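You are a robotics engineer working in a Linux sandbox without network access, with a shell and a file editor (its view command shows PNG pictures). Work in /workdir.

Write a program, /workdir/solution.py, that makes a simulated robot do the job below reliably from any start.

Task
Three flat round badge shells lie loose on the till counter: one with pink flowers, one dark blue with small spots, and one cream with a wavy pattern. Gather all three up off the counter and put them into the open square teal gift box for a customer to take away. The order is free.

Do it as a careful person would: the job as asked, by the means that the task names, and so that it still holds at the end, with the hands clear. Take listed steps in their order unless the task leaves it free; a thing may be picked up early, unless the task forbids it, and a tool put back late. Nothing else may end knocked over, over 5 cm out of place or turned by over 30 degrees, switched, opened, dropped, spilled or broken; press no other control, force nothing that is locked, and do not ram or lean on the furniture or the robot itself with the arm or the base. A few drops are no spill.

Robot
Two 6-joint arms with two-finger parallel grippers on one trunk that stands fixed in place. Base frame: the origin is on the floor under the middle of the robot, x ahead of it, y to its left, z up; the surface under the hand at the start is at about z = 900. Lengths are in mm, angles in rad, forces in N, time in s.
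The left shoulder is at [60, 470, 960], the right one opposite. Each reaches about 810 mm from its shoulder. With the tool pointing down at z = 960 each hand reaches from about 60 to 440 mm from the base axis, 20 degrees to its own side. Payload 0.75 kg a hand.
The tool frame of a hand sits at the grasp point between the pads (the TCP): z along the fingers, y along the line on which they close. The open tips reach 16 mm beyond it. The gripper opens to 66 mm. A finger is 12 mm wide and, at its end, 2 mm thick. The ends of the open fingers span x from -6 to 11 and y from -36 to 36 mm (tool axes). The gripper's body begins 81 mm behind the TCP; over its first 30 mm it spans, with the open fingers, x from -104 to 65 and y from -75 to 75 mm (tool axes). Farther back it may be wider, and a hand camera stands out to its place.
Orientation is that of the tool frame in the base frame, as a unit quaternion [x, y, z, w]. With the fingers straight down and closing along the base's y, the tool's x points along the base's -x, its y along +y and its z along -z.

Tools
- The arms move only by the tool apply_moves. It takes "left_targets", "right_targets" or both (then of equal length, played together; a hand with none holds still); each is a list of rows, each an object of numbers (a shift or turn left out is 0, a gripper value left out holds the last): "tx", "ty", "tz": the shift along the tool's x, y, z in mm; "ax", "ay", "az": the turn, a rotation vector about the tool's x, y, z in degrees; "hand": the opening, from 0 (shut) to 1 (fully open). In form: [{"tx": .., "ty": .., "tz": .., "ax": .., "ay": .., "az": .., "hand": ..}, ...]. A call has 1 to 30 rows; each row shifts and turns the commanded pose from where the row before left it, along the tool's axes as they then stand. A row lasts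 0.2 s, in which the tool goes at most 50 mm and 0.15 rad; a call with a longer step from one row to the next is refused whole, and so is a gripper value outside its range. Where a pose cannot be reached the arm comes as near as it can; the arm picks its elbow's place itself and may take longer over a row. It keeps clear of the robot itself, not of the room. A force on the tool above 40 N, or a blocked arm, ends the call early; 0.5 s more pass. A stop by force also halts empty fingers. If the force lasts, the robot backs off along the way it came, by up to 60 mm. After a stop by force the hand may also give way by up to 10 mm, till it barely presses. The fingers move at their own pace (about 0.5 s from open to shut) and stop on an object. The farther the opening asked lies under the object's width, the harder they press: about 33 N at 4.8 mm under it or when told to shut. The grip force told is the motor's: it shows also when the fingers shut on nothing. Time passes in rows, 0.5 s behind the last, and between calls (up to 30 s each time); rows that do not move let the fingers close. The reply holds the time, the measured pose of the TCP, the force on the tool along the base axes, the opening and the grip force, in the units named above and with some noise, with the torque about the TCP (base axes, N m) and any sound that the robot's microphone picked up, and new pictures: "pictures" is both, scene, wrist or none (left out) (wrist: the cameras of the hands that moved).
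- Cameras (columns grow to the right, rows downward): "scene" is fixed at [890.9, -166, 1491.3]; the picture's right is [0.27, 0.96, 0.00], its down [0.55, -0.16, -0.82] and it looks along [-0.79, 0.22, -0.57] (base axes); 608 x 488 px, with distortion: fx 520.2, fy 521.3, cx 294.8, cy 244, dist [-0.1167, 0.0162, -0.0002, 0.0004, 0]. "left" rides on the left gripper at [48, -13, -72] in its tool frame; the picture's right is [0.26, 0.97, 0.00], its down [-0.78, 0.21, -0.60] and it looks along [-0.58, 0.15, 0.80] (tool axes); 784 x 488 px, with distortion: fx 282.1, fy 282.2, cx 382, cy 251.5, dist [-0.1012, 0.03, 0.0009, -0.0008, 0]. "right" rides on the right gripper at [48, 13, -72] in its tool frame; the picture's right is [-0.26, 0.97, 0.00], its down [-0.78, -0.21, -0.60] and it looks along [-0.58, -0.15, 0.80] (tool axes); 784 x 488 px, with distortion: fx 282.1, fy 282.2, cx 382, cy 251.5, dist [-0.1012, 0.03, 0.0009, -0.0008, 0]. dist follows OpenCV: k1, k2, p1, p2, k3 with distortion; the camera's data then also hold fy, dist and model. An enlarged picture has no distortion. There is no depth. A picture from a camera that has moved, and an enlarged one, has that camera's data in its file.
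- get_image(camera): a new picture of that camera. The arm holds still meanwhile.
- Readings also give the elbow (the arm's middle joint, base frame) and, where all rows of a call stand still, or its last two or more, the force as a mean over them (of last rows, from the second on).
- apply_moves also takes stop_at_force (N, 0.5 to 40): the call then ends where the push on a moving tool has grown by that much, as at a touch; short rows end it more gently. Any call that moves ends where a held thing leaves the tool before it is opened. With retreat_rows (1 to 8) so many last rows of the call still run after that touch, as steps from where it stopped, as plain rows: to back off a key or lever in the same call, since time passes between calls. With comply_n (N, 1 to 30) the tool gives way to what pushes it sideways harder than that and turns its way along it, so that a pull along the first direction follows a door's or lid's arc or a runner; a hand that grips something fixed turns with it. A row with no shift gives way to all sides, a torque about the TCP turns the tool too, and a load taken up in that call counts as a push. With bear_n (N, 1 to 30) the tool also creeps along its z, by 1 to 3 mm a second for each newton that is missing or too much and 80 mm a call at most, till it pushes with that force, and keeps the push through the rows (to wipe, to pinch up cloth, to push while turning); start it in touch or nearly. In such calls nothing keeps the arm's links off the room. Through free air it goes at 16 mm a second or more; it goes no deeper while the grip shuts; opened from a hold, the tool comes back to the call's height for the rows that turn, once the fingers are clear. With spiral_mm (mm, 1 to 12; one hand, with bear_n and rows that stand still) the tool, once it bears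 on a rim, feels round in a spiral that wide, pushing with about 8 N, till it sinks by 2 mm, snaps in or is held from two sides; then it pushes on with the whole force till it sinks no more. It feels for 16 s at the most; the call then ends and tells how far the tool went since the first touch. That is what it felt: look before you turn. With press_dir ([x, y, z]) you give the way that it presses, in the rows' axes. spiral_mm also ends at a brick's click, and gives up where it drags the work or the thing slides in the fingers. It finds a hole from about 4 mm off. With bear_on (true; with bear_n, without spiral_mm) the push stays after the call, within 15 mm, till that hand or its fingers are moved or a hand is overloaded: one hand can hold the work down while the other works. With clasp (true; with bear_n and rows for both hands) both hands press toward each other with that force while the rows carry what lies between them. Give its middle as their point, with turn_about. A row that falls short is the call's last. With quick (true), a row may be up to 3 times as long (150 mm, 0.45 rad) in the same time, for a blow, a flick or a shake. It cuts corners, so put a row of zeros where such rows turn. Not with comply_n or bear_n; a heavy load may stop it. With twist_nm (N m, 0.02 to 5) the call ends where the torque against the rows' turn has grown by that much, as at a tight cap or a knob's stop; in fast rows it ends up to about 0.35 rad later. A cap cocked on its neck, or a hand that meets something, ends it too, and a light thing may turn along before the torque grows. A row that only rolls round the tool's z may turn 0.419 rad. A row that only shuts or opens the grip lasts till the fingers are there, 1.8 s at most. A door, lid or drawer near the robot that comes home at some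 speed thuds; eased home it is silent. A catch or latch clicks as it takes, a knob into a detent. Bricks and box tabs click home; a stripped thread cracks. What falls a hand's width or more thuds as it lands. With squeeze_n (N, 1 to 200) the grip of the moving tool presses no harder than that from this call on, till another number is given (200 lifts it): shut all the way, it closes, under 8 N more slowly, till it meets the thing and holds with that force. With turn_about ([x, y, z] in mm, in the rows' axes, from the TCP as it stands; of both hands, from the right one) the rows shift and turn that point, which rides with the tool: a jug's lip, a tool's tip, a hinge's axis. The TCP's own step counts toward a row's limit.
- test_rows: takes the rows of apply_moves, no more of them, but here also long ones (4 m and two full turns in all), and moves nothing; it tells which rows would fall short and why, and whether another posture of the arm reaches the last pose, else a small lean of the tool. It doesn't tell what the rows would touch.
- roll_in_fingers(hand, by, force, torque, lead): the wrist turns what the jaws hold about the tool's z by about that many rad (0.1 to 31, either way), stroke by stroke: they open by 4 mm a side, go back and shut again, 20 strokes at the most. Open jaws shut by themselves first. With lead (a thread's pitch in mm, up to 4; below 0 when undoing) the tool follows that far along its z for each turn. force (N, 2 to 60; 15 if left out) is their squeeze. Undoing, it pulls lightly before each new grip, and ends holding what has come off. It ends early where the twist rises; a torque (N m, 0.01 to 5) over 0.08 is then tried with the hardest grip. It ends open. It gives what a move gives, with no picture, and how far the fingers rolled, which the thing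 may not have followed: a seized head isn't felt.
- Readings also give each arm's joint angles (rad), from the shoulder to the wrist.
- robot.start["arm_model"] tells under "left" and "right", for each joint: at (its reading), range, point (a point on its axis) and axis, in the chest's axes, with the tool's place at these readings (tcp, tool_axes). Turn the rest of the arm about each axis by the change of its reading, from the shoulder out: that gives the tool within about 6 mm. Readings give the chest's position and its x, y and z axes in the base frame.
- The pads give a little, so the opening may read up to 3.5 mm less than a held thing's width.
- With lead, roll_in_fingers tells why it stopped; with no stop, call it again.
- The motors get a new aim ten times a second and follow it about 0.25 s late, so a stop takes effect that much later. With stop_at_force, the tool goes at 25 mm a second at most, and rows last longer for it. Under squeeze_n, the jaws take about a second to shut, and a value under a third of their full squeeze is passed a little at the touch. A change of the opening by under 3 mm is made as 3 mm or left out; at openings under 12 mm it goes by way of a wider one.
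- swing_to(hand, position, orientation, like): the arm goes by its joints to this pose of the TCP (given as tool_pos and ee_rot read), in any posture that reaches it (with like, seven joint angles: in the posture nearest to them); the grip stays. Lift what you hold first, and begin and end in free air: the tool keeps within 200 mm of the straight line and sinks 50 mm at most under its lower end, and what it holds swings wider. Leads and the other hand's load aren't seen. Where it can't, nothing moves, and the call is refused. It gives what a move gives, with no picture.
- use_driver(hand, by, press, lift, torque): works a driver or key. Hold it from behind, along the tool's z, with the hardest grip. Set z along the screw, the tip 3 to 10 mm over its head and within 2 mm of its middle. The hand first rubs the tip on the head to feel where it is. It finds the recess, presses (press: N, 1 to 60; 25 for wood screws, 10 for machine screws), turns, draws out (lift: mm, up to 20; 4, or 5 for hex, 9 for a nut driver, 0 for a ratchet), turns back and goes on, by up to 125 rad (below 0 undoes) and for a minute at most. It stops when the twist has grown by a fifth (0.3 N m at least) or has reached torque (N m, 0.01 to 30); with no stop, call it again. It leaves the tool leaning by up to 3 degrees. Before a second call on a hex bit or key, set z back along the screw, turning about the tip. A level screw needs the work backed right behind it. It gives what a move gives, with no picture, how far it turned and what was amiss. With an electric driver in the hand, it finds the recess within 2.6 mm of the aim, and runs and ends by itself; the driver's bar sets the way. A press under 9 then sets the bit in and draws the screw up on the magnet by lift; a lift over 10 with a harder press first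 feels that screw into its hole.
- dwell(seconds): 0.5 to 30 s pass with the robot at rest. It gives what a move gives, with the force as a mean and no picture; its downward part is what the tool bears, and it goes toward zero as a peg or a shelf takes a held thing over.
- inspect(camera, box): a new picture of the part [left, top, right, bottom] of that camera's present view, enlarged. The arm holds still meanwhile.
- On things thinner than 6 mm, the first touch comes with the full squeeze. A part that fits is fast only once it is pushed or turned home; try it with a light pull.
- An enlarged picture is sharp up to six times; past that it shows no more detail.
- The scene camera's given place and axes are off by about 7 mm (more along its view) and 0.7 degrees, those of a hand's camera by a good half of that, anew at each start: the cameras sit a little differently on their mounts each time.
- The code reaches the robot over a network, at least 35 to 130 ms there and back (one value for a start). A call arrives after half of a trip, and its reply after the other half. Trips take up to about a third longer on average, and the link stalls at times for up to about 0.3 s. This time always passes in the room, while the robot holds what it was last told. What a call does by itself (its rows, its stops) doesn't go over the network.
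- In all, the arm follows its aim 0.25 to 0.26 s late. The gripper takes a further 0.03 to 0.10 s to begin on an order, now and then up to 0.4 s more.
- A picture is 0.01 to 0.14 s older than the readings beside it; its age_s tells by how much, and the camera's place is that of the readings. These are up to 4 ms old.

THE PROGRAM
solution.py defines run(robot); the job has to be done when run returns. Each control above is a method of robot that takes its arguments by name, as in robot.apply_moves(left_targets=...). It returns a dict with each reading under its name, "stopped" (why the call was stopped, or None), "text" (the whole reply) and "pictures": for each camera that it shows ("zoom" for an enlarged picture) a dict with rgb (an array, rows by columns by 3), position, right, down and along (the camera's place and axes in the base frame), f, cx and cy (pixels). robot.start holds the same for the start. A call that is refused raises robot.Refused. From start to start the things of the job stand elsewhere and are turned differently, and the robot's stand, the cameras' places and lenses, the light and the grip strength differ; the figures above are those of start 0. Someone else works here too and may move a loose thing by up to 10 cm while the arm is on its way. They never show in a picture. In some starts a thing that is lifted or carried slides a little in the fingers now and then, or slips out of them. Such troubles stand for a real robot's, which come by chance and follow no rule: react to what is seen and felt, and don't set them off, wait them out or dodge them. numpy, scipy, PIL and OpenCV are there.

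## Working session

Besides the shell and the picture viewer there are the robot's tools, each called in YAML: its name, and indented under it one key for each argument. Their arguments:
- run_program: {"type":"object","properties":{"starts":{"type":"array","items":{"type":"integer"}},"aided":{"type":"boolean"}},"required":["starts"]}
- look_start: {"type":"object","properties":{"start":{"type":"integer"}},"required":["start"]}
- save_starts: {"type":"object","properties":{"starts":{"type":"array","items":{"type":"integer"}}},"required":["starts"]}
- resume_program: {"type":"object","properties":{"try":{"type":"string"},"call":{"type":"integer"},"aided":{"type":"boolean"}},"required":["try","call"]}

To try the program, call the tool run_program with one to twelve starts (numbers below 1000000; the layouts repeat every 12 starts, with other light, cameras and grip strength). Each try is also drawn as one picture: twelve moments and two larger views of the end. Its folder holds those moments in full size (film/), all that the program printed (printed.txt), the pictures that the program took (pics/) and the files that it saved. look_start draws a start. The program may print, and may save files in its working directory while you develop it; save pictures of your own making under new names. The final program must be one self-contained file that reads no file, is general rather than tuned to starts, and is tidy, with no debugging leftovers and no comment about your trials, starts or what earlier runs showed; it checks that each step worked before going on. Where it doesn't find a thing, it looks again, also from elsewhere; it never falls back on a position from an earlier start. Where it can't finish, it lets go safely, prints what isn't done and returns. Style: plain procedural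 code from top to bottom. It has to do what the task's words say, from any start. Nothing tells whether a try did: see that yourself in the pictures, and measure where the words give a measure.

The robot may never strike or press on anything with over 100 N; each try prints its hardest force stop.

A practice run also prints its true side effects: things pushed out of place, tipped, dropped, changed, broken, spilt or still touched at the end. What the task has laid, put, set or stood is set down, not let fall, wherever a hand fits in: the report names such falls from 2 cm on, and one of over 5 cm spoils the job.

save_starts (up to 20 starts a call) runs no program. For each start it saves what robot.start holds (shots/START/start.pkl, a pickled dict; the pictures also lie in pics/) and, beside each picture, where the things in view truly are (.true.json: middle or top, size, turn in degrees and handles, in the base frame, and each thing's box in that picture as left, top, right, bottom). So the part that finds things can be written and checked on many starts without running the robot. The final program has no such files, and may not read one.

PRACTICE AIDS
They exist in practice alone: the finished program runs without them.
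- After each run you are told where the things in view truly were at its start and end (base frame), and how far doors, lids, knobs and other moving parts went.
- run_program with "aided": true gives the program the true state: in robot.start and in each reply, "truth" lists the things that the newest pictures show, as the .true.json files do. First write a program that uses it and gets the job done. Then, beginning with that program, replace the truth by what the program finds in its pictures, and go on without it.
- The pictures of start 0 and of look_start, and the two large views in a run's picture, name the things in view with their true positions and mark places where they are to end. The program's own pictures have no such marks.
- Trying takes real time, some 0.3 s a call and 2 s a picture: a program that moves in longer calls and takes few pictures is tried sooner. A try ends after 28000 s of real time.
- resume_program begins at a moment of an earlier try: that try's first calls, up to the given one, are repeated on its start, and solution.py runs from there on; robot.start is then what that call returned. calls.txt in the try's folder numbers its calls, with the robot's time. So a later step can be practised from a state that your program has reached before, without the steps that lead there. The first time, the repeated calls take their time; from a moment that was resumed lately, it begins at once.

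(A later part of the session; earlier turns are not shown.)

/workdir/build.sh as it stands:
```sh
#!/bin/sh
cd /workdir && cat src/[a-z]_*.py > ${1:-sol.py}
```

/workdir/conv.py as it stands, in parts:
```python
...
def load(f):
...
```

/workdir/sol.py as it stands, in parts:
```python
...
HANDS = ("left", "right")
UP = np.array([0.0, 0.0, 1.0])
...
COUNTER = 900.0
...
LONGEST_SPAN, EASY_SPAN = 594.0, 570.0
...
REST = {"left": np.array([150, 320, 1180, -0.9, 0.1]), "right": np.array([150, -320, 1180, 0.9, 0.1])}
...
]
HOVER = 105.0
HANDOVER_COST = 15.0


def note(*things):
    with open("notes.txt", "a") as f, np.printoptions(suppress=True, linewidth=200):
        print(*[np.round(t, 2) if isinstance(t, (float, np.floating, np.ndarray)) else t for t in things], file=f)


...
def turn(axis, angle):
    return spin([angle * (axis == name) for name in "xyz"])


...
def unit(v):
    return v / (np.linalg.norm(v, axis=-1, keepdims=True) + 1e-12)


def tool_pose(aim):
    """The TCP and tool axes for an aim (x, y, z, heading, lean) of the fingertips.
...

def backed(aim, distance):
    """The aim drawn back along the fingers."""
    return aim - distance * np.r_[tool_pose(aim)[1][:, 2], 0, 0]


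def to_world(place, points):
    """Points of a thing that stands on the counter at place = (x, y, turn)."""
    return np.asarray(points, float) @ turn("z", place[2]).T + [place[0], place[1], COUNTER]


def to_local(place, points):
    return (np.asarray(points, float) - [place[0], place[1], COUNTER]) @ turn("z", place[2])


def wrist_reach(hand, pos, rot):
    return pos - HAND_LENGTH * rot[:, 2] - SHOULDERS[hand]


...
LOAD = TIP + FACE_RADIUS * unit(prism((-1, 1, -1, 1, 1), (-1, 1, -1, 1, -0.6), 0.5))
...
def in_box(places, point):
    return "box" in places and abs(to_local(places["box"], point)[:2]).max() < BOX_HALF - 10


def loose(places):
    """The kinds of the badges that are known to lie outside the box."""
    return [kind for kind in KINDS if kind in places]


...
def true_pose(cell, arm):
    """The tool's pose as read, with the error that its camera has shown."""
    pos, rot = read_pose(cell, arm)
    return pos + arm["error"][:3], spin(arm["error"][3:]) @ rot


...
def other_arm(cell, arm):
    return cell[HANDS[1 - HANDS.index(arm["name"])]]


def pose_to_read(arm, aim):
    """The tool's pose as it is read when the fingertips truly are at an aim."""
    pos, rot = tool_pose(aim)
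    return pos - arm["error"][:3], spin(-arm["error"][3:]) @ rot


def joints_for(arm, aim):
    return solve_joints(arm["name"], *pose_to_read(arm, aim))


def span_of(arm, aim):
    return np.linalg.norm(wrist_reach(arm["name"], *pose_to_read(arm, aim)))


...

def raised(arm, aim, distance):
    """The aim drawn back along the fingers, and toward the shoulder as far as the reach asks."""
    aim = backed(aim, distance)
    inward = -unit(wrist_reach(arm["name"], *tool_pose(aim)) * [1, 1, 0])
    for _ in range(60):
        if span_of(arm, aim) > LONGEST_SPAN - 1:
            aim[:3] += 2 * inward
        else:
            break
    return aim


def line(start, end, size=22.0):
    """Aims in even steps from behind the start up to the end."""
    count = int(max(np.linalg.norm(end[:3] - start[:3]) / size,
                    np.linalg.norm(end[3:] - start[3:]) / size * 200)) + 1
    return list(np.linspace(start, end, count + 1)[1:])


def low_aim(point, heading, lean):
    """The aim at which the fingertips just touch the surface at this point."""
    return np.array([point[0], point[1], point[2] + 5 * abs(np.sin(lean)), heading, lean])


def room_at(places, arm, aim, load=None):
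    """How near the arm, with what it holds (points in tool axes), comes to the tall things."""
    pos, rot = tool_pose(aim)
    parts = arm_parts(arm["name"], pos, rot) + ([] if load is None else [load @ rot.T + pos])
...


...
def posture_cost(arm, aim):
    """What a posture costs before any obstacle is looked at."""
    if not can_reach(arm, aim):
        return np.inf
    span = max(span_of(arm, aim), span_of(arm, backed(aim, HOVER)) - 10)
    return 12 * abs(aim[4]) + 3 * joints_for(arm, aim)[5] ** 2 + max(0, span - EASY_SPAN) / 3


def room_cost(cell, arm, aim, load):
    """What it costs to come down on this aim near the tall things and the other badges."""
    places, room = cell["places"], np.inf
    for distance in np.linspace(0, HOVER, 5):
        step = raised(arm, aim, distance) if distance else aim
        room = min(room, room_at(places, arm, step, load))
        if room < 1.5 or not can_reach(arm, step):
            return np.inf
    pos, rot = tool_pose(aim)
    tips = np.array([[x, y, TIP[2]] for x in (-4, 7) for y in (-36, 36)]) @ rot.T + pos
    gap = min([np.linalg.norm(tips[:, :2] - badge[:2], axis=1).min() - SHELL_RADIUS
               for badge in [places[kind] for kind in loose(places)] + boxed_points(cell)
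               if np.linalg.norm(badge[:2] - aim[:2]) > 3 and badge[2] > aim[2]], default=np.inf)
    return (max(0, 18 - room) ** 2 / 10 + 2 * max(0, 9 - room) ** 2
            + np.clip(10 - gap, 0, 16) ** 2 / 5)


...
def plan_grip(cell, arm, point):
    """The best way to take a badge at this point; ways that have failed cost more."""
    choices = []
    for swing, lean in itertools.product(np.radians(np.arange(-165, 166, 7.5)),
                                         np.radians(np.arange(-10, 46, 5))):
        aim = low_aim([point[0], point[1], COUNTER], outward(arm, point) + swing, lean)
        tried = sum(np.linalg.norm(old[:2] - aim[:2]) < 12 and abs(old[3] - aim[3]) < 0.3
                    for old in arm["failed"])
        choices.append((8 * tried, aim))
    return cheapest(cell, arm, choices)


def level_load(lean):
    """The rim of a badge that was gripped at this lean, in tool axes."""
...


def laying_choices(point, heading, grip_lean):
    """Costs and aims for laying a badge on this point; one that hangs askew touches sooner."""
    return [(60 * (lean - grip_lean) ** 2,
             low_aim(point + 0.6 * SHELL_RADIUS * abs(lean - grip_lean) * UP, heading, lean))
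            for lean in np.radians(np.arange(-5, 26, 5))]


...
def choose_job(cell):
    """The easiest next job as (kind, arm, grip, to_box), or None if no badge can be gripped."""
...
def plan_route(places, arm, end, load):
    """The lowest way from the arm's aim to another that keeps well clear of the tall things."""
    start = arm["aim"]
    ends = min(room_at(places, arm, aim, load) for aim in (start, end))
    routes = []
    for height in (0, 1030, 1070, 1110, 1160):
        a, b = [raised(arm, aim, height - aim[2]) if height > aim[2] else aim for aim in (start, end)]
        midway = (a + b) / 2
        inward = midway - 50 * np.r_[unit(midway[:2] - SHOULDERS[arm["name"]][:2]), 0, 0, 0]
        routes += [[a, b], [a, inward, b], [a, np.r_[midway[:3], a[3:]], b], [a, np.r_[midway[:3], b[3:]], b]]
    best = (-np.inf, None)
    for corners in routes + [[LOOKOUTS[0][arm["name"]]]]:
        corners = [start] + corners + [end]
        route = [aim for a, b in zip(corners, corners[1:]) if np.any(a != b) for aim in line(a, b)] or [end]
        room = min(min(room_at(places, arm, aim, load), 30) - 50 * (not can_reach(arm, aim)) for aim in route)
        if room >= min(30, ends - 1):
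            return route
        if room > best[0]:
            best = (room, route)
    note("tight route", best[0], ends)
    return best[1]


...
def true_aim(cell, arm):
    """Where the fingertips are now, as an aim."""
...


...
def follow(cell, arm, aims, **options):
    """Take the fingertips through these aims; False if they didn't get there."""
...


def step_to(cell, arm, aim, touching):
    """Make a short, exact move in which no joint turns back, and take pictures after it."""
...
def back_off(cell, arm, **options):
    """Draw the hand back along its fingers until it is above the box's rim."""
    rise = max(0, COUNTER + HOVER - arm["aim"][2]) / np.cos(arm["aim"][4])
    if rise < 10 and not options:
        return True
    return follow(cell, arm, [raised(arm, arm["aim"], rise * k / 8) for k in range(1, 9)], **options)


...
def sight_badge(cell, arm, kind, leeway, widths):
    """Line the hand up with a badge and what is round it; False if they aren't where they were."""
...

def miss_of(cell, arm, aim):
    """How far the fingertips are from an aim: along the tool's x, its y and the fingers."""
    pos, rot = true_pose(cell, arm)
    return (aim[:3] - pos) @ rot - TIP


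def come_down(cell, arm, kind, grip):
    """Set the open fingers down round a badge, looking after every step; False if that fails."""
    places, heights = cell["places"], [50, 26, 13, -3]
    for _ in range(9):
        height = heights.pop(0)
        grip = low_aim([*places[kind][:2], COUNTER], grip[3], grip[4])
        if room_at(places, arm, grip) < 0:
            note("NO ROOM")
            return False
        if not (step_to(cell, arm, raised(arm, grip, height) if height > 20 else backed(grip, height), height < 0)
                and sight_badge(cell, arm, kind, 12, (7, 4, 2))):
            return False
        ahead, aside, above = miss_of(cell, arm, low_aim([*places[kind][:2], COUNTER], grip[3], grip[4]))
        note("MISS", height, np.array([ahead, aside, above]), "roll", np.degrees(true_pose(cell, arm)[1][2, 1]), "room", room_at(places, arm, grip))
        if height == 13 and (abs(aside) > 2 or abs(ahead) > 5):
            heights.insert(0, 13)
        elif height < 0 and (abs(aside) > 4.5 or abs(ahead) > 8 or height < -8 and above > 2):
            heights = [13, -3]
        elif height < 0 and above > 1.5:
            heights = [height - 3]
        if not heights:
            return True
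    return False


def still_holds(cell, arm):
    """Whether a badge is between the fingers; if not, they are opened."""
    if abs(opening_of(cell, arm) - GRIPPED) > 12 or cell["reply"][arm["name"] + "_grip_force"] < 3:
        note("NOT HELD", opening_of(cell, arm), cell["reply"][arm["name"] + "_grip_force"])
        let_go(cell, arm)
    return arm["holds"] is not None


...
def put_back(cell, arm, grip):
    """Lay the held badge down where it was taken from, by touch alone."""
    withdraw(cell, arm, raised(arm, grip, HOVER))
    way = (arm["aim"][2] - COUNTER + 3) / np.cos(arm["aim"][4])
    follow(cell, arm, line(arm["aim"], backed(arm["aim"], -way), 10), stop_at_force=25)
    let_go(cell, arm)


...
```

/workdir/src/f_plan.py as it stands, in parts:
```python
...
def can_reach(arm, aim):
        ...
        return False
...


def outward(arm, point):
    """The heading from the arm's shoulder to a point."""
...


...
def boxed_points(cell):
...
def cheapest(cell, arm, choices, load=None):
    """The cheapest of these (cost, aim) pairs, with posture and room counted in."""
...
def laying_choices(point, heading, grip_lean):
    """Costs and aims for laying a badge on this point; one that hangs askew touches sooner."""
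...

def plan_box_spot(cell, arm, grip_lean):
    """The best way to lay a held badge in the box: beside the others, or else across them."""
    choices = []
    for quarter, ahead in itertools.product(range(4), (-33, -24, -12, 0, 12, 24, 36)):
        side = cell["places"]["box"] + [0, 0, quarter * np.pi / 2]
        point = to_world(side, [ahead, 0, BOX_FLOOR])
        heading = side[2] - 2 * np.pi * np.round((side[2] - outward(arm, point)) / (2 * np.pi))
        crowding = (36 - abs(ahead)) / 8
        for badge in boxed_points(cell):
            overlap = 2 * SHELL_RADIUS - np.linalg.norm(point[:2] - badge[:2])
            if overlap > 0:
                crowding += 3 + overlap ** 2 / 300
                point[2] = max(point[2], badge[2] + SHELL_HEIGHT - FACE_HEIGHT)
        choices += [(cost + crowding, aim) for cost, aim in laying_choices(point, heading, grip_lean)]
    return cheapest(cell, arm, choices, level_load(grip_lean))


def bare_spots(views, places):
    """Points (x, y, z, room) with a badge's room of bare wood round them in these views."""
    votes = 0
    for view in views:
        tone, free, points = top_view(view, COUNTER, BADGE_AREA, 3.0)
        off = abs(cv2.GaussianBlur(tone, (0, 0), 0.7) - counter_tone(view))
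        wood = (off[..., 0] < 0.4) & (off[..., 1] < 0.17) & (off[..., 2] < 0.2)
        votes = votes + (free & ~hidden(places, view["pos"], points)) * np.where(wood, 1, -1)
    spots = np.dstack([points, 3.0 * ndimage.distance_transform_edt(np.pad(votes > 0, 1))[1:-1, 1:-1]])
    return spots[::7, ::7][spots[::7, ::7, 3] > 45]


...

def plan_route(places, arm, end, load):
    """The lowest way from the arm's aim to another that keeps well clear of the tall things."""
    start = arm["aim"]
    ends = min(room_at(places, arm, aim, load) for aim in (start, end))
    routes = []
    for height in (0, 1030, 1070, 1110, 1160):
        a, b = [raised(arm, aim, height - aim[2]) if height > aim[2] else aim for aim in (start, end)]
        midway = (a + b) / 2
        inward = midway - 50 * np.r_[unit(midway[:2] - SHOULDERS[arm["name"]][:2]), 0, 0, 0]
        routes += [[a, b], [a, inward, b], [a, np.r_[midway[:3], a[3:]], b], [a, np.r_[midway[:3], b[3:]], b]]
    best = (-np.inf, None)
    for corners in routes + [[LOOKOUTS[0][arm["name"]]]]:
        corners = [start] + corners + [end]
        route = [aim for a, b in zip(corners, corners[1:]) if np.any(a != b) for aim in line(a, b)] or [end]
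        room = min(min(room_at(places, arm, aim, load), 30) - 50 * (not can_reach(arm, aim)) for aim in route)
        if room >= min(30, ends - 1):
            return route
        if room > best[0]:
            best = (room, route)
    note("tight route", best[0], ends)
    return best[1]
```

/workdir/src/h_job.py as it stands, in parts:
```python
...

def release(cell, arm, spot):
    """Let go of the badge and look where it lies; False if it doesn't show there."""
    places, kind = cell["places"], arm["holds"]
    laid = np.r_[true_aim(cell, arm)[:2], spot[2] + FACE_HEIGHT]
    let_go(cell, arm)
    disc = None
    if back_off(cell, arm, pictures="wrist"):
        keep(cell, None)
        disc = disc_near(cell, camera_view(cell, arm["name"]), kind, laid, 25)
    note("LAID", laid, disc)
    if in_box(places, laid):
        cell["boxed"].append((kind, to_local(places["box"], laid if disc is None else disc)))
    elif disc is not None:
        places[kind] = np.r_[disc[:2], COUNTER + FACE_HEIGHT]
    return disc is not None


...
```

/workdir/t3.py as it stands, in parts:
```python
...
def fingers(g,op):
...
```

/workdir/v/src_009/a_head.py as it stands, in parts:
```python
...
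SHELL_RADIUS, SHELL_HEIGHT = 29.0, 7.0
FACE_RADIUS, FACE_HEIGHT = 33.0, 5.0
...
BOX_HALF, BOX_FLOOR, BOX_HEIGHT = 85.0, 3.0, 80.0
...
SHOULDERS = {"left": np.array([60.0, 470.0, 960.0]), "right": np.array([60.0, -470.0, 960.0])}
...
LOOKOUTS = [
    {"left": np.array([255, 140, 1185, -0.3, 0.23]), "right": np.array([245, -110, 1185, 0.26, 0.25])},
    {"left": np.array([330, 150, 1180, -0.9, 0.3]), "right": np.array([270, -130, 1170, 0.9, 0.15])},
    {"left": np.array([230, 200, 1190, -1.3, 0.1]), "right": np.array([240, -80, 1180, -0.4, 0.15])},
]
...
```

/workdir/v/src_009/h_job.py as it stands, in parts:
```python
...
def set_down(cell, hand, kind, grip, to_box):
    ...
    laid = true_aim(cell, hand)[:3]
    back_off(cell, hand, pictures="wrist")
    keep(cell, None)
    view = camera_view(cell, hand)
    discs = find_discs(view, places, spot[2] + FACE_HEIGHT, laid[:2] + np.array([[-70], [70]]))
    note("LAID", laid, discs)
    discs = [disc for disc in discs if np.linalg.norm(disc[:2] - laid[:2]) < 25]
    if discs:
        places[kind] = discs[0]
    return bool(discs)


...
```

View /workdir/v/t.png

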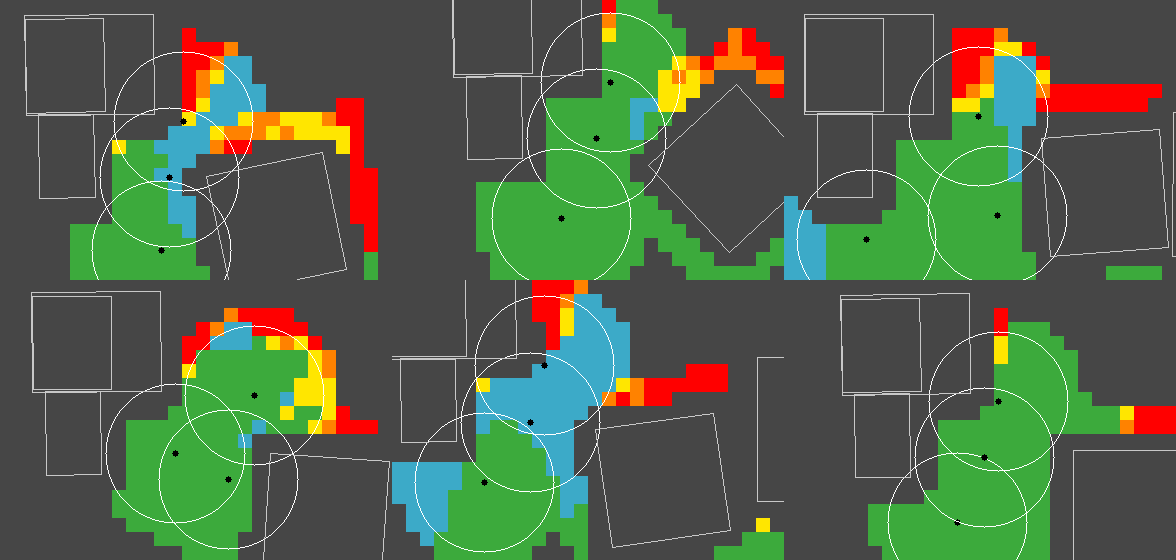

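```bash
cd /workdir && python - <<'EOF'
def sub(f,pairs):
    s=open(f).read()
    for a,b in pairs:
        assert s.count(a)==1,(f,a,s.count(a))
        s=s.replace(a,b)
    open(f,'w').write(s)
sub('src/b_geom.py',[('''def backed(aim, distance):
    """The aim drawn back along the fingers."""
    return aim - distance * np.r_[tool_pose(aim)[1][:, 2], 0, 0]
''','''def backed(aim, rise):
    """The aim drawn back along the fingers until it has risen this much."""
    return aim - rise / np.cos(aim[4]) * np.r_[tool_pose(aim)[1][:, 2], 0, 0]
''')])
s=open('src/f_plan.py').read()
a=s.index('def raised'); b=s.index('def line(')
s=s[:a]+'''def raised(arm, aim, rise):
    """The aim backed off and, higher up, drawn in as far as the reach asks; or else pressed down."""
    if rise <= 0:
        return aim + [0, 0, rise, 0, 0]
    aim = backed(aim, rise)
    while rise > 30 and span_of(arm, aim) > LONGEST_SPAN - 1:
        aim[:3] -= 2 * unit(wrist_reach(arm["name"], *pose_to_read(arm, aim)) * [1, 1, 0.1])
    return aim


'''+s[b:]
open('src/f_plan.py','w').write(s)
sub('src/f_plan.py',[
('''    """The aim at which the fingertips just touch the surface at this point."""
    return np.array([point[0], point[1], point[2] + 5 * abs(np.sin(lean)), heading, lean])
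''','''    """The aim at which the fingertips just touch the surface, their lowest part at this point."""
    return np.r_[point + turn("z", heading) @ [7 * lean * abs(lean), 0, 5 * abs(np.sin(lean))], heading, lean]


def grip_aim(badge, heading, lean):
    return low_aim([badge[0], badge[1], COUNTER], heading, lean)
'''),
('''    return 12 * abs(aim[4]) + 3 * joints_for(arm, aim)[5] ** 2 + max(0, span - EASY_SPAN) / 3
''','''    return (12 * abs(aim[4]) + 60 * max(0, aim[4] - EASY_LEAN) + 3 * joints_for(arm, aim)[5] ** 2
            + max(0, span - EASY_SPAN) / 3)
'''),
('''    for distance in np.linspace(0, HOVER, 5):
        step = raised(arm, aim, distance) if distance else aim
''','''    for rise in np.linspace(0, HOVER, 5):
        step = raised(arm, aim, rise)
'''),
('> 3 and badge[2]','> 6 and badge[2]'),
('aim = low_aim([point[0], point[1], COUNTER], outward','aim = grip_aim(point, outward'),
('np.radians(np.arange(-5, 26, 5))]','np.radians(np.arange(-5, 36, 5))]'),
('[raised(arm, aim, height - aim[2]) if height > aim[2] else aim for aim','[raised(arm, aim, max(0, height - aim[2])) for aim'),
])
sub('src/a_head.py',[('HOVER = 105.0\n','HOVER = 105.0\nEASY_LEAN = 0.5\n')])
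sub('src/g_move.py',[('''max(0, COUNTER + HOVER - arm["aim"][2]) / np.cos(arm["aim"][4])''','''max(0, COUNTER + HOVER - arm["aim"][2])''')])
s=open('src/h_job.py').read()
a=s.index('def miss_of'); b=s.index('def still_holds')
s=s[:a]+'''def miss_of(cell, arm, aim):
    """How far the fingertips are ahead of an aim, to its side and above it."""
    return (true_aim(cell, arm) - aim)[:3] @ turn("z", aim[3])


def come_down(cell, arm, kind, grip):
    """Set the open fingers down round a badge, looking after every step; False if that fails."""
    places, heights = cell["places"], [50, 26, 13, -3]
    for _ in range(9):
        height = heights.pop(0)
        grip = grip_aim(places[kind], *grip[3:])
        if room_at(places, arm, grip) < 0:
            note("NO ROOM")
            return False
        if not (step_to(cell, arm, raised(arm, grip, height), height < 0)
                and sight_badge(cell, arm, kind, 12, (7, 4, 2))):
            return False
        ahead, aside, above = miss_of(cell, arm, backed(grip_aim(places[kind], *grip[3:]), max(height, 0)))
        note("MISS", height, np.array([ahead, aside, above]), "roll", np.degrees(true_pose(cell, arm)[1][2, 1]), "room", room_at(places, arm, grip))
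        if height == 13 and (abs(aside) > 2 or abs(ahead) > 5):
            heights.insert(0, 13)
        elif height < 0 and (abs(aside) > 4.5 or abs(ahead) > 8 or height < -8 and above > 2):
            heights = [13, -3]
        elif height < 0 and above > 1.5:
            heights = [height - 3]
        if not heights:
            return True
    return False


'''+s[b:]
open('src/h_job.py','w').write(s)
sub('src/h_job.py',[('''    way = (arm["aim"][2] - COUNTER + 3) / np.cos(arm["aim"][4])
    follow(cell, arm, line(arm["aim"], backed(arm["aim"], -way), 10), stop_at_force=25)
''','''    low = backed(arm["aim"], COUNTER - 3 - arm["aim"][2])
    follow(cell, arm, line(arm["aim"], low, 10), stop_at_force=25)
''')])
EOF
cat > ed.py <<'EOF'
def sub(f,pairs):
    s=open(f).read()
    for a,b in pairs:
        assert s.count(a)==1,(f,a,s.count(a))
        s=s.replace(a,b)
    open(f,'w').write(s)
def between(f,a,b,new):
    s=open(f).read(); i=s.index(a); j=s.index(b,i) if b else len(s)
    open(f,'w').write(s[:i]+new+s[j:])
EOF
./build.sh; cat > t29.py <<'EOF'
# planner dry run on the first-survey states
import os; os.environ['OMP_NUM_THREADS']=os.environ['OPENBLAS_NUM_THREADS']='1'
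from dev import *
import sol,time,sys
from sol import *
C=pickle.load(open('v/cells.pkl','rb'))
for i,cell in C.items():
    if sys.argv[1:] and str(i) not in sys.argv[1:]: continue
    sol.note=lambda *a:0
    T=cell['places']; print('start',i); t=time.time()
    for h in HANDS: cell[h]['aim']=REST[h]
    for n in range(7):
        if not loose(T): break
        job=choose_job(cell)
        if job is None: print('   NONE',loose(T)); break
        k,arm,g,box=job; load=level_load(g[4]); c=plan_grip(cell,arm,T[k])[0]; del T[k]
        c2,aim=(plan_box_spot if box else plan_handover)(cell,arm,g[4])
        rm=lambda a,l=None:min(room_at(T,arm,raised(arm,a,d),l) for d in(0,25,50,75,105))
        sol.note=lambda *a:print('      ',*a)
        r=[]
        for b,l in((raised(arm,g,HOVER),None),(raised(arm,aim,HOVER+20),LOAD)):
            r.append(plan_route(T,arm,b,l)); arm['aim']=b
        cell[other_arm(cell,arm)['name']]['aim']=REST[other_arm(cell,arm)['name']]
        sol.note=lambda *a:0
        print('   %-9s %-5s'%(k,arm['name']),(g*[1,1,1,57.3,57.3]).round()[[0,1,3,4]],'c %.0f room %.0f ->'%(c,rm(g)),'box' if box else 'relay',(aim*[1,1,1,57.3,57.3]).round()[2:],to_local(T['box'],aim[:3])[:2].round() if box else aim[:2].round(),'c %.0f room %.0f'%(c2,rm(aim,load)),'top %.0f'%max(a[2] for a in r[1]))
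        if box: cell['boxed'].append((k,to_local(T['box'],aim[:3]+5*UP)))
        else: T[k]=np.r_[aim[:2],905]
    print('   %.1f s'%(time.time()-t))
EOF
python t29.py
```

```text
start 24
   flowered  right [287.  70.  67.  10.] c 5 room 16 -> box [905.  12.   5.] [36.  0.] c 4 room 16 top 1070
   dark blue left  [391.  58. -66.   5.] c 1 room 19 -> box [918. -78.  20.] [ 0. 23.] c 22 room 9 top 1070
   cream     right [474.  38.  13.  30.] c 35 room 7 -> box [932.  12.  10.] [-33.  -0.] c 16 room 18 top 1057
   4.7 s
start 25
   dark blue right [393.  63.  58.  20.] c 5 room 25 -> box [908.  87.   5.] [36. -0.] c 7 room 16 top 1070
   flowered  left  [317. 187. -18.   0.] c 1 room 19 -> relay [900. -64.   0.] [276.  19.] c 1 room 24 top 1025
   flowered  right [276.  19.  66.   5.] c 1 room 37 -> box [917.  -3.   0.] [ 0. 33.] c 7 room 19 top 1070
   cream     right [475.  43.  29.  30.] c 15 room 11 -> box [920.  -3.  20.] [  0. -37.] c 14 room 15 top 1070
   6.7 s
start 26
   dark blue right [394.  59.  58.  25.] c 5 room 18 -> box [910.  99.   5.] [ 0. 36.] c 11 room 17 top 1185
   flowered  right [306. 125.  68.  25.] c 6 room 52 -> box [921.   9.  15.] [36.  0.] c 11 room 15 top 1070
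   cream     left  [476.  -5. -71.  25.] c 8 room 14 -> relay [903. -59.  20.] [318.  39.] c 7 room 69 top 1028
   cream     right [319.  39.  63.  10.] c 2 room 33 -> box [920.   9.   0.] [-33.   0.] c 7 room 20 top 1070
   7.3 s
start 27
   flowered  right [333.  58.  63.  15.] c 3 room 59 -> box [905.  42.  10.] [36.  0.] c 3 room 16 top 1070
   dark blue right [447.   8.  51.  20.] c 4 room 19 -> box [909.  42.   0.] [-33.   0.] c 9 room 15 top 1070
   cream     right [528. -11.  44.  25.] c 8 room 16 -> box [920.  42.  15.] [24.  0.] c 19 room 20 top 1185
   3.4 s
start 28
   flowered  right [268.  73.  69.  10.] c 2 room 44 -> box [905.  67.   5.] [36.  0.] c 2 room 16 top 1070
   dark blue right [393.  60.  58.  20.] c 4 room 23 -> box [909.  67.   0.] [-24.  -0.] c 10 room 15 top 1070
   cream     right [474.  41.  29.  30.] c 13 room 12 -> box [921. -23.  20.] [ -0. -37.] c 21 room 15 top 1070
   3.6 s
start 29
   flowered  right [337.  -5.  59.   0.] c 3 room 18 -> box [903.  94.   0.] [ 0. 36.] c 3 room 16 top 1070
   dark blue left  [302. 182. -50.   0.] c 0 room 18 -> relay [900. -56.   0.] [318.  82.] c 3 room 54 top 1025
   dark blue right [318.  82.  57.  15.] c 3 room 57 -> box [913.   4.   5.] [-33.  -0.] c 16 room 9 top 1038
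   cream     right [480.  22.   5.  30.] c 16 room 11 -> box [926.   4.  15.] [24.  0.] c 21 room 12 top 1051
   11.3 s
start 30
   dark blue right [397.  50.  57.  25.] c 5 room 37 -> box [908.  86.  10.] [-0. 36.] c 8 room 16 top 1070
   cream     right [482. -63.   7.  25.] c 10 room 14 -> box [920.  -4.  15.] [36.  0.] c 13 room 15 top 1045
   flowered  right [359. -27. 101.  -5.] c 22 room 12 -> box [927.  86.  -5.] [ -0. -33.] c 6 room 16 top 1070
   6.8 s
start 31
   flowered  right [266. 136.  79.  25.] c 5 room 62 -> box [908.  93.  10.] [ 0. 36.] c 8 room 16 top 1185
   dark blue right [396.  23.  56.  10.] c 21 room 7 -> box [917.   3.   5.] [36. -0.] c 7 room 16 top 1070
   cream     right [475.  40.  28.  30.] c 15 room 11 -> box [922.   3.  10.] [-33.   0.] c 17 room 15 top 1070
   7.0 s
start 32
   flowered  right [294.  22.  80.   5.] c 1 room 17 -> box [905.  26.   0.] [36.  0.] c 2 room 16 top 1070
   dark blue right [414.  26.  32.  15.] c 9 room 15 -> box [908.  26.   0.] [-33.  -0.] c 7 room 14 top 1070
   cream     right [476.  38.  21.  30.] c 18 room 12 -> box [921. 116.  10.] [-0. 36.] c 20 room 16 top 1185
   6.2 s
start 33
   flowered  left  [264. 176. -55.   0.] c 0 room 52 -> relay [900. -62.   0.] [276.  61.] c 2 room 24 top 1025
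   flowered  right [276.  61.  68.  10.] c 2 room 20 -> box [905.  10.   5.] [36. -0.] c 4 room 16 top 1070
   dark blue left  [393.  57. -59.   5.] c 1 room 22 -> relay [902. -62.   0.] [276.  61.] c 3 room 26 top 1027
   dark blue right [276.  61.  68.  10.] c 2 room 20 -> box [908.  10.  -5.] [-33.   0.] c 7 room 19 top 1070
   cream     left  [475.  36.   6.  25.] c 75 room 4 -> box [918. -80.  20.] [-0. 23.] c 26 room 9 top 1043
   15.6 s
start 34
   flowered  left  [356. 168. -46.   0.] c 0 room 24 -> relay [900. -54.   0.] [339.  82.] c 15 room 24 top 1025
   flowered  right [339.  82.  63.  15.] c 15 room 10 -> box [905.   8.  10.] [36. -0.] c 5 room 16 top 1070
   dark blue left  [441. 102. -44.   5.] c 1 room 33 -> box [919. -82.  20.] [-0. 23.] c 22 room 9 top 1044
   cream     left  [524.  82.  12.  25.] c 17 room 10 -> box [916. -82.  30.] [  0. -38.] c 24 room 9 top 1070
   11.2 s
start 35
   flowered  right [299.  52.  65.  10.] c 2 room 76 -> box [905.  90.   5.] [-0. 36.] c 4 room 16 top 1070
   dark blue right [392.  13.  56.  15.] c 3 room 49 -> box [917.  90.   0.] [0. 0.] c 15 room 17 top 1042
   cream     right [473.  -6.  41.  20.] c 4 room 19 -> box [927.  -0.  10.] [-33.  -0.] c 19 room 12 top 1070
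   4.9 s
```

```bash
cd /workdir && python - <<'EOF'
from ed import *
between('src/f_plan.py','def plan_route',None,'''def plan_route(places, arm, end, load):
    """A low, short way from the arm's aim to another that keeps well clear of the tall things."""
    start, routes = arm["aim"], []
    for height in (0, 1025, 1045, 1070, 1110, 1160):
        a, b = [raised(arm, aim, max(0, height - aim[2])) for aim in (start, end)]
        midway = (a + b) / 2
        inward = midway - 50 * np.r_[unit(midway[:2] - SHOULDERS[arm["name"]][:2]), 0, 0, 0]
        for via in (midway, inward, np.r_[midway[:3], a[3:]], np.r_[midway[:3], b[3:]]):
            routes.append([start, a, via, b, end])
    best = (np.inf, None)
    for corners in routes + [[start, LOOKOUTS[0][arm["name"]], end]]:
        route = [aim for a, b in zip(corners, corners[1:]) if np.any(a != b) for aim in line(a, b)] or [end]
        cost = len(route) / 3 + max(aim[2] for aim in route) / 20
        if cost < best[0]:
            rooms = [room_at(places, arm, aim, load) if can_reach(arm, aim) else -10 for aim in route]
            cost += np.sum(np.maximum(0, 30 - np.array(rooms)) ** 3) / 1000
            note("route", len(route), max(aim[2] for aim in route), min(rooms), cost) if 0 else 0
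        if cost < best[0]:
            best = (cost, route)
    note("route", len(best[1]), "top", max(aim[2] for aim in best[1]), "room", min(room_at(places, arm, aim, load) for aim in best[1]), all(can_reach(arm, aim) for aim in best[1]))
    return best[1]
'''.replace('''            note("route", len(route), max(aim[2] for aim in route), min(rooms), cost) if 0 else 0
''',''))
between('src/f_plan.py','def plan_box_spot','def bare_spots','''def overlaps(cell, point):
    """By how much a badge at this point would overlap each of those in the box."""
    return np.array([max(0, 2 * SHELL_RADIUS - np.linalg.norm(point[:2] - badge[:2]))
                     for badge in boxed_points(cell)])


def surface_at(cell, point):
    """The point on the counter, the box's floor or other badges where a badge would lie."""
    tops = [badge[2] - FACE_HEIGHT + SHELL_HEIGHT
            for badge, overlap in zip(boxed_points(cell), overlaps(cell, point)) if overlap]
    return np.r_[point[:2], max(tops, default=COUNTER + BOX_FLOOR * in_box(cell["places"], point))]


def plan_box_spot(cell, arm, grip_lean):
    """The best way to lay a held badge in the box: beside the others, or else across them."""
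    choices = []
    for quarter, ahead in itertools.product(range(4), (-33, -24, -12, 0, 12, 24, 36)):
        side = cell["places"]["box"] + [0, 0, quarter * np.pi / 2]
        point = surface_at(cell, to_world(side, [ahead, 0, 0]))
        heading = side[2] - 2 * np.pi * np.round((side[2] - outward(arm, point)) / (2 * np.pi))
        crowding = (36 - abs(ahead)) / 8 + sum(3 + each ** 2 / 300 for each in overlaps(cell, point) if each)
        choices += [(cost + crowding, aim) for cost, aim in laying_choices(point, heading, grip_lean)]
    return cheapest(cell, arm, choices, level_load(grip_lean))


''')
sub('src/h_job.py',[('''def release(cell, arm, spot):''','def release(cell, arm):'),
('''    laid = np.r_[true_aim(cell, arm)[:2], spot[2] + FACE_HEIGHT]
''','''    laid = surface_at(cell, true_aim(cell, arm)[:3]) + FACE_HEIGHT * UP
'''),
('places[kind] = np.r_[disc[:2], COUNTER + FACE_HEIGHT]','places[kind] = disc'),
('release(cell, arm, spot)','release(cell, arm)')])
sub('t29.py',[("to_local(T['box'],aim[:3]+5*UP)","to_local(T['box'],surface_at(cell,aim[:3])+5*UP)"),
("sol.note=lambda *a:print('      ',*a)","R=[]; sol.note=lambda *a:R.append('%d/%.0f/%.0f%s'%(a[1],a[3],a[5],'' if a[6] else '!'))"),
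("'top %.0f'%max(a[2] for a in r[1])","*R")])
EOF
./build.sh; python t29.py
```

```text
start 24
   flowered  right [287.  70.  67.  10.] c 5 room 16 -> box [905.  12.   5.] [36.  0.] c 4 room 16 20/1169/41 13/1045/33
   dark blue left  [391.  58. -66.   5.] c 1 room 19 -> box [916. -78.  20.] [ 0. 23.] c 26 room 7 18/1168/55 7/1041/25
   cream     right [474.  38.  13.  30.] c 35 room 7 -> box [924.  12.  10.] [-33.  -0.] c 17 room 15 22/1172/30 10/1049/18
   4.6 s
start 25
   dark blue right [393.  63.  58.  20.] c 5 room 25 -> box [908.  87.   5.] [36. -0.] c 7 room 16 21/1172/42 11/1045/26
   flowered  left  [317. 187. -18.   0.] c 1 room 19 -> relay [900. -64.   0.] [276.  19.] c 1 room 24 13/1167/95 8/1025/68
   flowered  right [276.  19.  66.   5.] c 1 room 37 -> box [912.  -3.   0.] [ 0. 33.] c 7 room 16 18/1170/52 15/1045/27
   cream     right [475.  43.  29.  30.] c 15 room 11 -> box [914.  -3.  25.] [  0. -37.] c 15 room 14 10/1034/35 13/1045/33
   6.3 s
start 26
   dark blue right [394.  59.  58.  25.] c 5 room 18 -> box [910.  99.   5.] [ 0. 36.] c 11 room 17 20/1171/34 11/1045/28
   flowered  right [306. 125.  68.  25.] c 6 room 52 -> box [915.   9.  10.] [36.  0.] c 13 room 14 10/1032/39 13/1040/23
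   cream     left  [476.  -5. -71.  25.] c 8 room 14 -> relay [903. -59.  20.] [318.  39.] c 7 room 69 21/1172/46 8/1028/44
   cream     right [319.  39.  63.  10.] c 2 room 33 -> box [913.   9.   0.] [-33.   0.] c 8 room 15 20/1169/41 13/1045/31
   6.8 s
start 27
   flowered  right [333.  58.  63.  15.] c 3 room 59 -> box [905.  42.  10.] [36.  0.] c 3 room 16 20/1169/87 15/1045/33
   dark blue right [447.   8.  51.  20.] c 4 room 19 -> box [909.  42.   0.] [-33.   0.] c 9 room 15 8/1027/33 13/1045/29
   cream     right [528. -11.  44.  25.] c 8 room 16 -> box [914.  42.  15.] [24.  0.] c 19 room 20 10/1030/32 11/1045/27
   2.7 s
start 28
   flowered  right [268.  73.  69.  10.] c 2 room 44 -> box [905.  67.   5.] [36.  0.] c 2 room 16 20/1169/45 13/1045/33
   dark blue right [393.  60.  58.  20.] c 4 room 23 -> box [909.  67.   0.] [-24.  -0.] c 10 room 15 8/1024/33 13/1045/33
   cream     right [474.  41.  29.  30.] c 13 room 12 -> box [915. -23.  20.] [ -0. -37.] c 21 room 15 10/1031/34 13/1045/33
   3.3 s
start 29
   flowered  right [337.  -5.  59.   0.] c 3 room 18 -> box [903.  94.   0.] [ 0. 36.] c 3 room 16 20/1171/24 9/1045/25
   dark blue left  [302. 182. -50.   0.] c 0 room 18 -> relay [900. -56.   0.] [318.  82.] c 3 room 54 13/1162/95 6/1025/77
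   dark blue right [318.  82.  57.  15.] c 3 room 57 -> box [913.   4.   5.] [-33.  -0.] c 16 room 9 21/1170/53 11/1038/14
   cream     right [480.  22.   5.  30.] c 16 room 11 -> box [924.   4.  10.] [24. -0.] c 23 room 11 10/1033/29 11/1049/14
   11.6 s
start 30
   dark blue right [397.  50.  57.  25.] c 5 room 37 -> box [908.  86.  10.] [-0. 36.] c 8 room 16 20/1169/29 11/1045/33
   cream     right [482. -63.   7.  25.] c 10 room 14 -> box [914.  -4.  15.] [36.  0.] c 13 room 15 14/1032/36 11/1045/24
   flowered  right [359. -27. 101.  -5.] c 22 room 12 -> box [917.  86.  -5.] [ -0. -33.] c 6 room 16 18/1037/31 10/1045/15
   6.8 s
start 31
   flowered  right [266. 136.  79.  25.] c 5 room 62 -> box [908.  93.  10.] [ 0. 36.] c 8 room 16 22/1170/73 13/1045/25
   dark blue right [396.  23.  56.  10.] c 21 room 7 -> box [913.   3.   0.] [36. -0.] c 7 room 16 8/1030/17 13/1045/21
   cream     right [475.  40.  28.  30.] c 15 room 11 -> box [917.   3.  10.] [-33.   0.] c 19 room 13 8/1034/30 13/1045/33
   6.5 s
start 32
   flowered  right [294.  22.  80.   5.] c 1 room 17 -> box [905.  26.   0.] [36.  0.] c 2 room 16 19/1171/52 13/1045/33
   dark blue right [414.  26.  32.  15.] c 9 room 15 -> box [908.  26.   0.] [-33.  -0.] c 7 room 14 8/1024/27 11/1045/25
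   cream     right [476.  38.  21.  30.] c 18 room 12 -> box [917. 116.  10.] [-0. 36.] c 20 room 16 10/1030/34 19/1045/27
   5.5 s
start 33
   flowered  left  [264. 176. -55.   0.] c 0 room 52 -> relay [900. -62.   0.] [276.  61.] c 2 room 24 12/1165/113 6/1025/66
   flowered  right [276.  61.  68.  10.] c 2 room 20 -> box [905.  10.   5.] [36. -0.] c 4 room 16 20/1169/42 13/1045/33
   dark blue left  [393.  57. -59.   5.] c 1 room 22 -> relay [902. -62.   0.] [276.  61.] c 3 room 26 18/1168/61 6/1027/48
   dark blue right [276.  61.  68.  10.] c 2 room 20 -> box [908.  10.  -5.] [-33.   0.] c 7 room 19 20/1169/42 13/1045/33
   cream     left  [475.  36.   6.  25.] c 75 room 4 -> box [913. -80.  20.] [-0. 23.] c 33 room 7 20/1171/29 15/1038/24
   14.7 s
start 34
   flowered  left  [356. 168. -46.   0.] c 0 room 24 -> relay [900. -54.   0.] [339.  82.] c 15 room 24 15/1165/96 5/1025/63
   flowered  right [339.  82.  63.  15.] c 15 room 10 -> box [905.   8.  10.] [36. -0.] c 5 room 16 22/1170/37 13/1045/32
   dark blue left  [441. 102. -44.   5.] c 1 room 33 -> box [916. -82.  20.] [-0. 23.] c 27 room 7 18/1170/76 9/1041/26
   cream     left  [524.  82.  12.  25.] c 17 room 10 -> box [919. -82.  25.] [ -0. -25.] c 30 room 8 16/1039/34 17/1044/27
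   10.8 s
start 35
   flowered  right [299.  52.  65.  10.] c 2 room 76 -> box [905.  90.   5.] [-0. 36.] c 4 room 16 20/1169/71 13/1045/33
   dark blue right [392.  13.  56.  15.] c 3 room 49 -> box [915.  90.   0.] [0. 0.] c 15 room 16 8/1027/38 11/1040/17
   cream     right [473.  -6.  41.  20.] c 4 room 19 -> box [921.  -0.  10.] [-33.  -0.] c 21 room 11 10/1036/33 14/1046/31
   5.2 s
```

```bash
cd /workdir && ./build.sh solution.py && python -m pyflakes solution.py 2>/dev/null | head; cat ev.sh
```

```text
#!/bin/sh
for d in "$@"; do echo "== $d"; grep -E '^(JOB|SURVEY|NO |NOT|STOP|BOX|SPOT|tight|LAID .*\[\])' $d/notes.txt | sed -E "s/^SURVEY (\w+) ([0-9]+) .*/S(\1,\2)/; s/array\(//; s/\.[0-9]+//g; s/ +/ /g; s/^JOB \('(\w+)[^']*', '(.)\w+', \[([^]]*)\]\), (.).*/\nJOB \1 \2 \4/; s/\. / /g; s/^LAID.*/NOTSEEN/; s/SPOT /to /" | tr '\n' ';' | cut -c1-900; echo; done
```

run_program:
  starts: [18,25,34]

```text
start 18: the program ran to its end; ended at 166 s after 61 calls; force stops 0; side effects: none; picture: runs/011_start18/film.png
truly, at the start (base frame, mm): badge blank middle [352.0, -15.0, 903.0], turned 8.0 degrees; open gift box middle [299.0, -154.0, 940.0], turned -94.0 degrees; badge blank middle [390.0, 60.0, 903.0], turned -90.0 degrees; badge blank middle [473.0, -52.0, 903.0], turned 110.0 degrees; paper carrier bag middle [380.0, -320.0, 1016.0]; gift card middle [287.0, 420.0, 930.0], turned -90.0 degrees; gift card middle [264.0, 420.0, 930.0], turned -90.0 degrees; gift card holder middle [275.0, 420.0, 911.0], turned -90.0 degrees; till cash key middle [350.0, 700.0, 1046.0], slid to -0.0 (shut 0.0, open 5.0); card terminal middle [430.0, 420.0, 935.0], turned -90.0 degrees; till no sale key middle [445.0, 700.0, 1046.0], slid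 to -0.0 (shut 0.0, open 5.0); till card key middle [350.0, 770.0, 1046.0], slid to -0.0 (shut 0.0, open 5.0); order card middle [300.0, 260.0, 900.0], turned -90.0 degrees; pen middle [520.0, -200.0, 905.0], turned -78.0 degrees; till void key middle [445.0, 770.0, 1046.0], slid to -0.0 (shut 0.0, open 5.0); receipt printer lid middle [545.0, 205.0, 1004.0], turned to -0.0 degrees (shut 0.0, open 95.0)
truly, at the end (base frame, mm): badge blank middle [337.0, -155.0, 911.0], turned -48.0 degrees; open gift box middle [299.0, -151.0, 940.0], turned -94.0 degrees; badge blank middle [322.0, -100.0, 907.0], turned -58.0 degrees; badge blank middle [297.0, -186.0, 907.0], turned 138.0 degrees; order card middle [300.0, 260.0, 900.0], turned -90.0 degrees; paper carrier bag middle [380.0, -320.0, 1016.0]; receipt printer lid middle [545.0, 205.0, 1004.0], turned to -0.0 degrees (shut 0.0, open 95.0); gift card middle [264.0, 420.0, 930.0], turned -90.0 degrees; gift card middle [287.0, 420.0, 930.0], turned -90.0 degrees; gift card holder middle [275.0, 420.0, 911.0], turned -90.0 degrees; receipt printer middle [493.0, 170.0, 939.0], turned -90.0 degrees; pen middle [520.0, -200.0, 905.0], turned -78.0 degrees; card terminal middle [430.0, 420.0, 935.0], turned -90.0 degrees
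truly, parts that move: till cash key slides from 0 (shut) to 5 (open) mm: -0 at the start, -0 to -0 on the way, -0 at the end; till no sale key slides from 0 (shut) to 5 (open) mm: -0 at the start, -0 to -0 on the way, -0 at the end; till card key slides from 0 (shut) to 5 (open) mm: -0 at the start, -0 to -0 on the way, -0 at the end; till void key slides from 0 (shut) to 5 (open) mm: -0 at the start, -0 to -0 on the way, -0 at the end; receipt printer lid turns from 0 (shut) to 95 (open) degrees: -0 at the start, -0 to -0 on the way, -0 at the end; till rolls drawer slides from 0 (shut) to 390 (open) mm: 0 at the start, 0 to 0 on the way, 0 at the end; string drawer slides from 0 (shut) to 390 (open) mm: 0 at the start, 0 to 0 on the way, 0 at the end
All three badge shells lie in the gift box.

start 25: the program ran to its end; ended at 173 s after 69 calls; force stops 0; side effects: none; picture: runs/011_start25/film.png
truly, at the start (base frame, mm): badge blank middle [315.0, 184.0, 904.0], turned 0.0 degrees; open gift box middle [348.0, -162.0, 940.0], turned 87.0 degrees; badge blank middle [390.0, 60.0, 903.0], turned -90.0 degrees; badge blank middle [470.0, 40.0, 903.0], turned -90.0 degrees; paper carrier bag middle [382.0, -323.0, 1016.0]; order card middle [300.0, 260.0, 900.0], turned -90.0 degrees; receipt printer lid middle [545.0, 205.0, 1004.0], turned to -0.0 degrees (shut 0.0, open 95.0); pen middle [520.0, -200.0, 905.0], turned -78.0 degrees; receipt printer middle [493.0, 170.0, 939.0], turned -90.0 degrees; gift card middle [264.0, 420.0, 930.0], turned -90.0 degrees; gift card middle [287.0, 420.0, 930.0], turned -90.0 degrees; gift card holder middle [275.0, 420.0, 911.0], turned -90.0 degrees; card terminal middle [430.0, 420.0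, 935.0], turned -90.0 degrees; till roll middle [650.0, 0.0, 928.0], turned -90.0 degrees
truly, at the end (base frame, mm): badge blank middle [314.0, -159.0, 911.0], turned -118.0 degrees; open gift box middle [348.0, -162.0, 940.0], turned 87.0 degrees; badge blank middle [350.0, -127.0, 907.0], turned -60.0 degrees; badge blank middle [376.0, -165.0, 912.0], turned -119.0 degrees; paper carrier bag middle [382.0, -323.0, 1016.0]; order card middle [300.0, 258.0, 900.0], turned -90.0 degrees; receipt printer lid middle [545.0, 205.0, 1004.0], turned to -0.0 degrees (shut 0.0, open 95.0); gift card middle [264.0, 420.0, 930.0], turned -90.0 degrees; gift card middle [287.0, 420.0, 930.0], turned -90.0 degrees; receipt printer middle [493.0, 170.0, 939.0], turned -90.0 degrees; gift card holder middle [275.0, 420.0, 911.0], turned -90.0 degrees; pen middle [520.0, -200.0, 905.0], turned -78.0 degrees; card terminal middle [430.0, 420.0, 935.0], turned -90.0 degrees
truly, parts that move: receipt printer lid turns from 0 (shut) to 95 (open) degrees: -0 at the start, -0 to -0 on the way, -0 at the end; till rolls drawer slides from 0 (shut) to 390 (open) mm: 0 at the start, 0 to 0 on the way, 0 at the end; string drawer slides from 0 (shut) to 390 (open) mm: 0 at the start, 0 to 0 on the way, 0 at the end
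All three badge shells lie in the gift box.

start 34: the program ran to its end; ended at 210 s after 78 calls; force stops 0; side effects: none; picture: runs/011_start34/film.png
truly, at the start (base frame, mm): badge blank middle [355.0, 175.0, 903.0], turned 17.0 degrees; open gift box middle [358.0, -78.0, 940.0], turned 98.0 degrees; badge blank middle [440.0, 110.0, 903.0], turned -90.0 degrees; badge blank middle [520.0, 90.0, 903.0], turned -90.0 degrees; paper carrier bag middle [430.0, -270.0, 1016.0]; order card middle [350.0, 310.0, 900.0], turned -90.0 degrees; receipt printer lid middle [595.0, 255.0, 1004.0], turned to -0.0 degrees (shut 0.0, open 95.0); gift card middle [314.0, 470.0, 930.0], turned -90.0 degrees; gift card middle [336.0, 470.0, 930.0], turned -90.0 degrees; receipt printer middle [543.0, 220.0, 939.0], turned -90.0 degrees; gift card holder middle [325.0, 470.0, 911.0], turned -90.0 degrees; card terminal middle [480.0, 470.0, 935.0], turned -90.0 degrees
truly, at the end (base frame, mm): badge blank middle [384.0, -73.0, 907.0], turned -38.0 degrees; open gift box middle [360.0, -77.0, 940.0], turned 98.0 degrees; badge blank middle [356.0, -42.0, 912.0], turned -94.0 degrees; badge blank middle [365.0, -112.0, 912.0], turned 177.0 degrees; paper carrier bag middle [430.0, -270.0, 1016.0]; order card middle [350.0, 310.0, 900.0], turned -90.0 degrees; receipt printer lid middle [595.0, 255.0, 1004.0], turned to -0.0 degrees (shut 0.0, open 95.0); gift card middle [314.0, 470.0, 930.0], turned -90.0 degrees; gift card middle [336.0, 470.0, 930.0], turned -90.0 degrees; pen middle [570.0, -150.0, 905.0], turned -78.0 degrees; gift card holder middle [325.0, 470.0, 911.0], turned -90.0 degrees; receipt printer middle [543.0, 220.0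, 939.0], turned -90.0 degrees
truly, parts that move: receipt printer lid turns from 0 (shut) to 95 (open) degrees: -0 at the start, -0 to -0 on the way, -0 at the end; till rolls drawer slides from 0 (shut) to 390 (open) mm: 0 at the start, 0 to 0 on the way, 0 at the end; string drawer slides from 0 (shut) to 390 (open) mm: 0 at the start, 0 to 0 on the way, 0 at the end
All three badge shells lie in the gift box.
```

```bash
cd /workdir && cat > ev.sh <<'EOF'
#!/bin/sh
for d in "$@"; do echo "== $d"; grep -E '^(JOB|SURVEY|NO |NOT|STOP|BOX|SPOT|SETTLE|LAID .*None)' $d/notes.txt | sed -E "s/^SURVEY (\w+) ([0-9]+) .*/S(\1,\2)/; s/\.[0-9]*//g; s/ +/ /g; s/\[ /[/; s/^LAID.*/NOTSEEN/; s/SPOT /to /; s/^STOPPED.{0,30}/STOP /; s/^JOB/\n  JOB/" | tr '\n' ';' | sed 's/;;/\n/g' | cut -c1-400; echo; done
EOF
./ev.sh runs/011_*; mkdir -p v/src_011 && cp src/* v/src_011/ && cp solution.py v/solution_011.py
```

```text
== runs/011_start18
S(True,49);S(True,49)
  JOB dark blue right [392 55 902 57 25 ] True;to True [312 -125 907 85 15 ]
  JOB cream right [481 -50 901 7 20 ] True;NO DISC;S(True,70)
  JOB cream right [480 -58 901 59 20 ] True;to True [306 -195 909 87 0 ]
  JOB flowered right [363 -32 900 55 0 ] True;to True [347 -168 910 -2 0 ];S(True,99);

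== runs/011_start25
S(True,47)
  JOB dark blue right [391 63 901 58 20 ] True;to True [351 -124 907 87 5 ]
  JOB flowered left [316 187 900 -17 0 ] False;to False [276 19 900 -64 0 ]
  JOB flowered right [276 16 900 66 5 ] True;to True [316 -155 911 -2 0 ]
  JOB cream right [473 46 902 28 30 ] True;to True [383 -159 914 -3 20 ];S(True,87);

== runs/011_start34
S(True,23)
  JOB dark blue left [440 102 900 -43 5 ] True;NO DISC;S(True,21)
  JOB flowered right [356 171 903 65 40 ] True;to True [396 -83 910 6 20 ]
  JOB dark blue left [406 53 900 -80 5 ] True;to True [355 -52 912 -83 10 ]
  JOB cream left [525 80 902 20 25 ] True;S(True,51)
  JOB cream left [523 83 902 12 25 ] True;to True [362 -122 912 -82 25 ];S(True,71);
```

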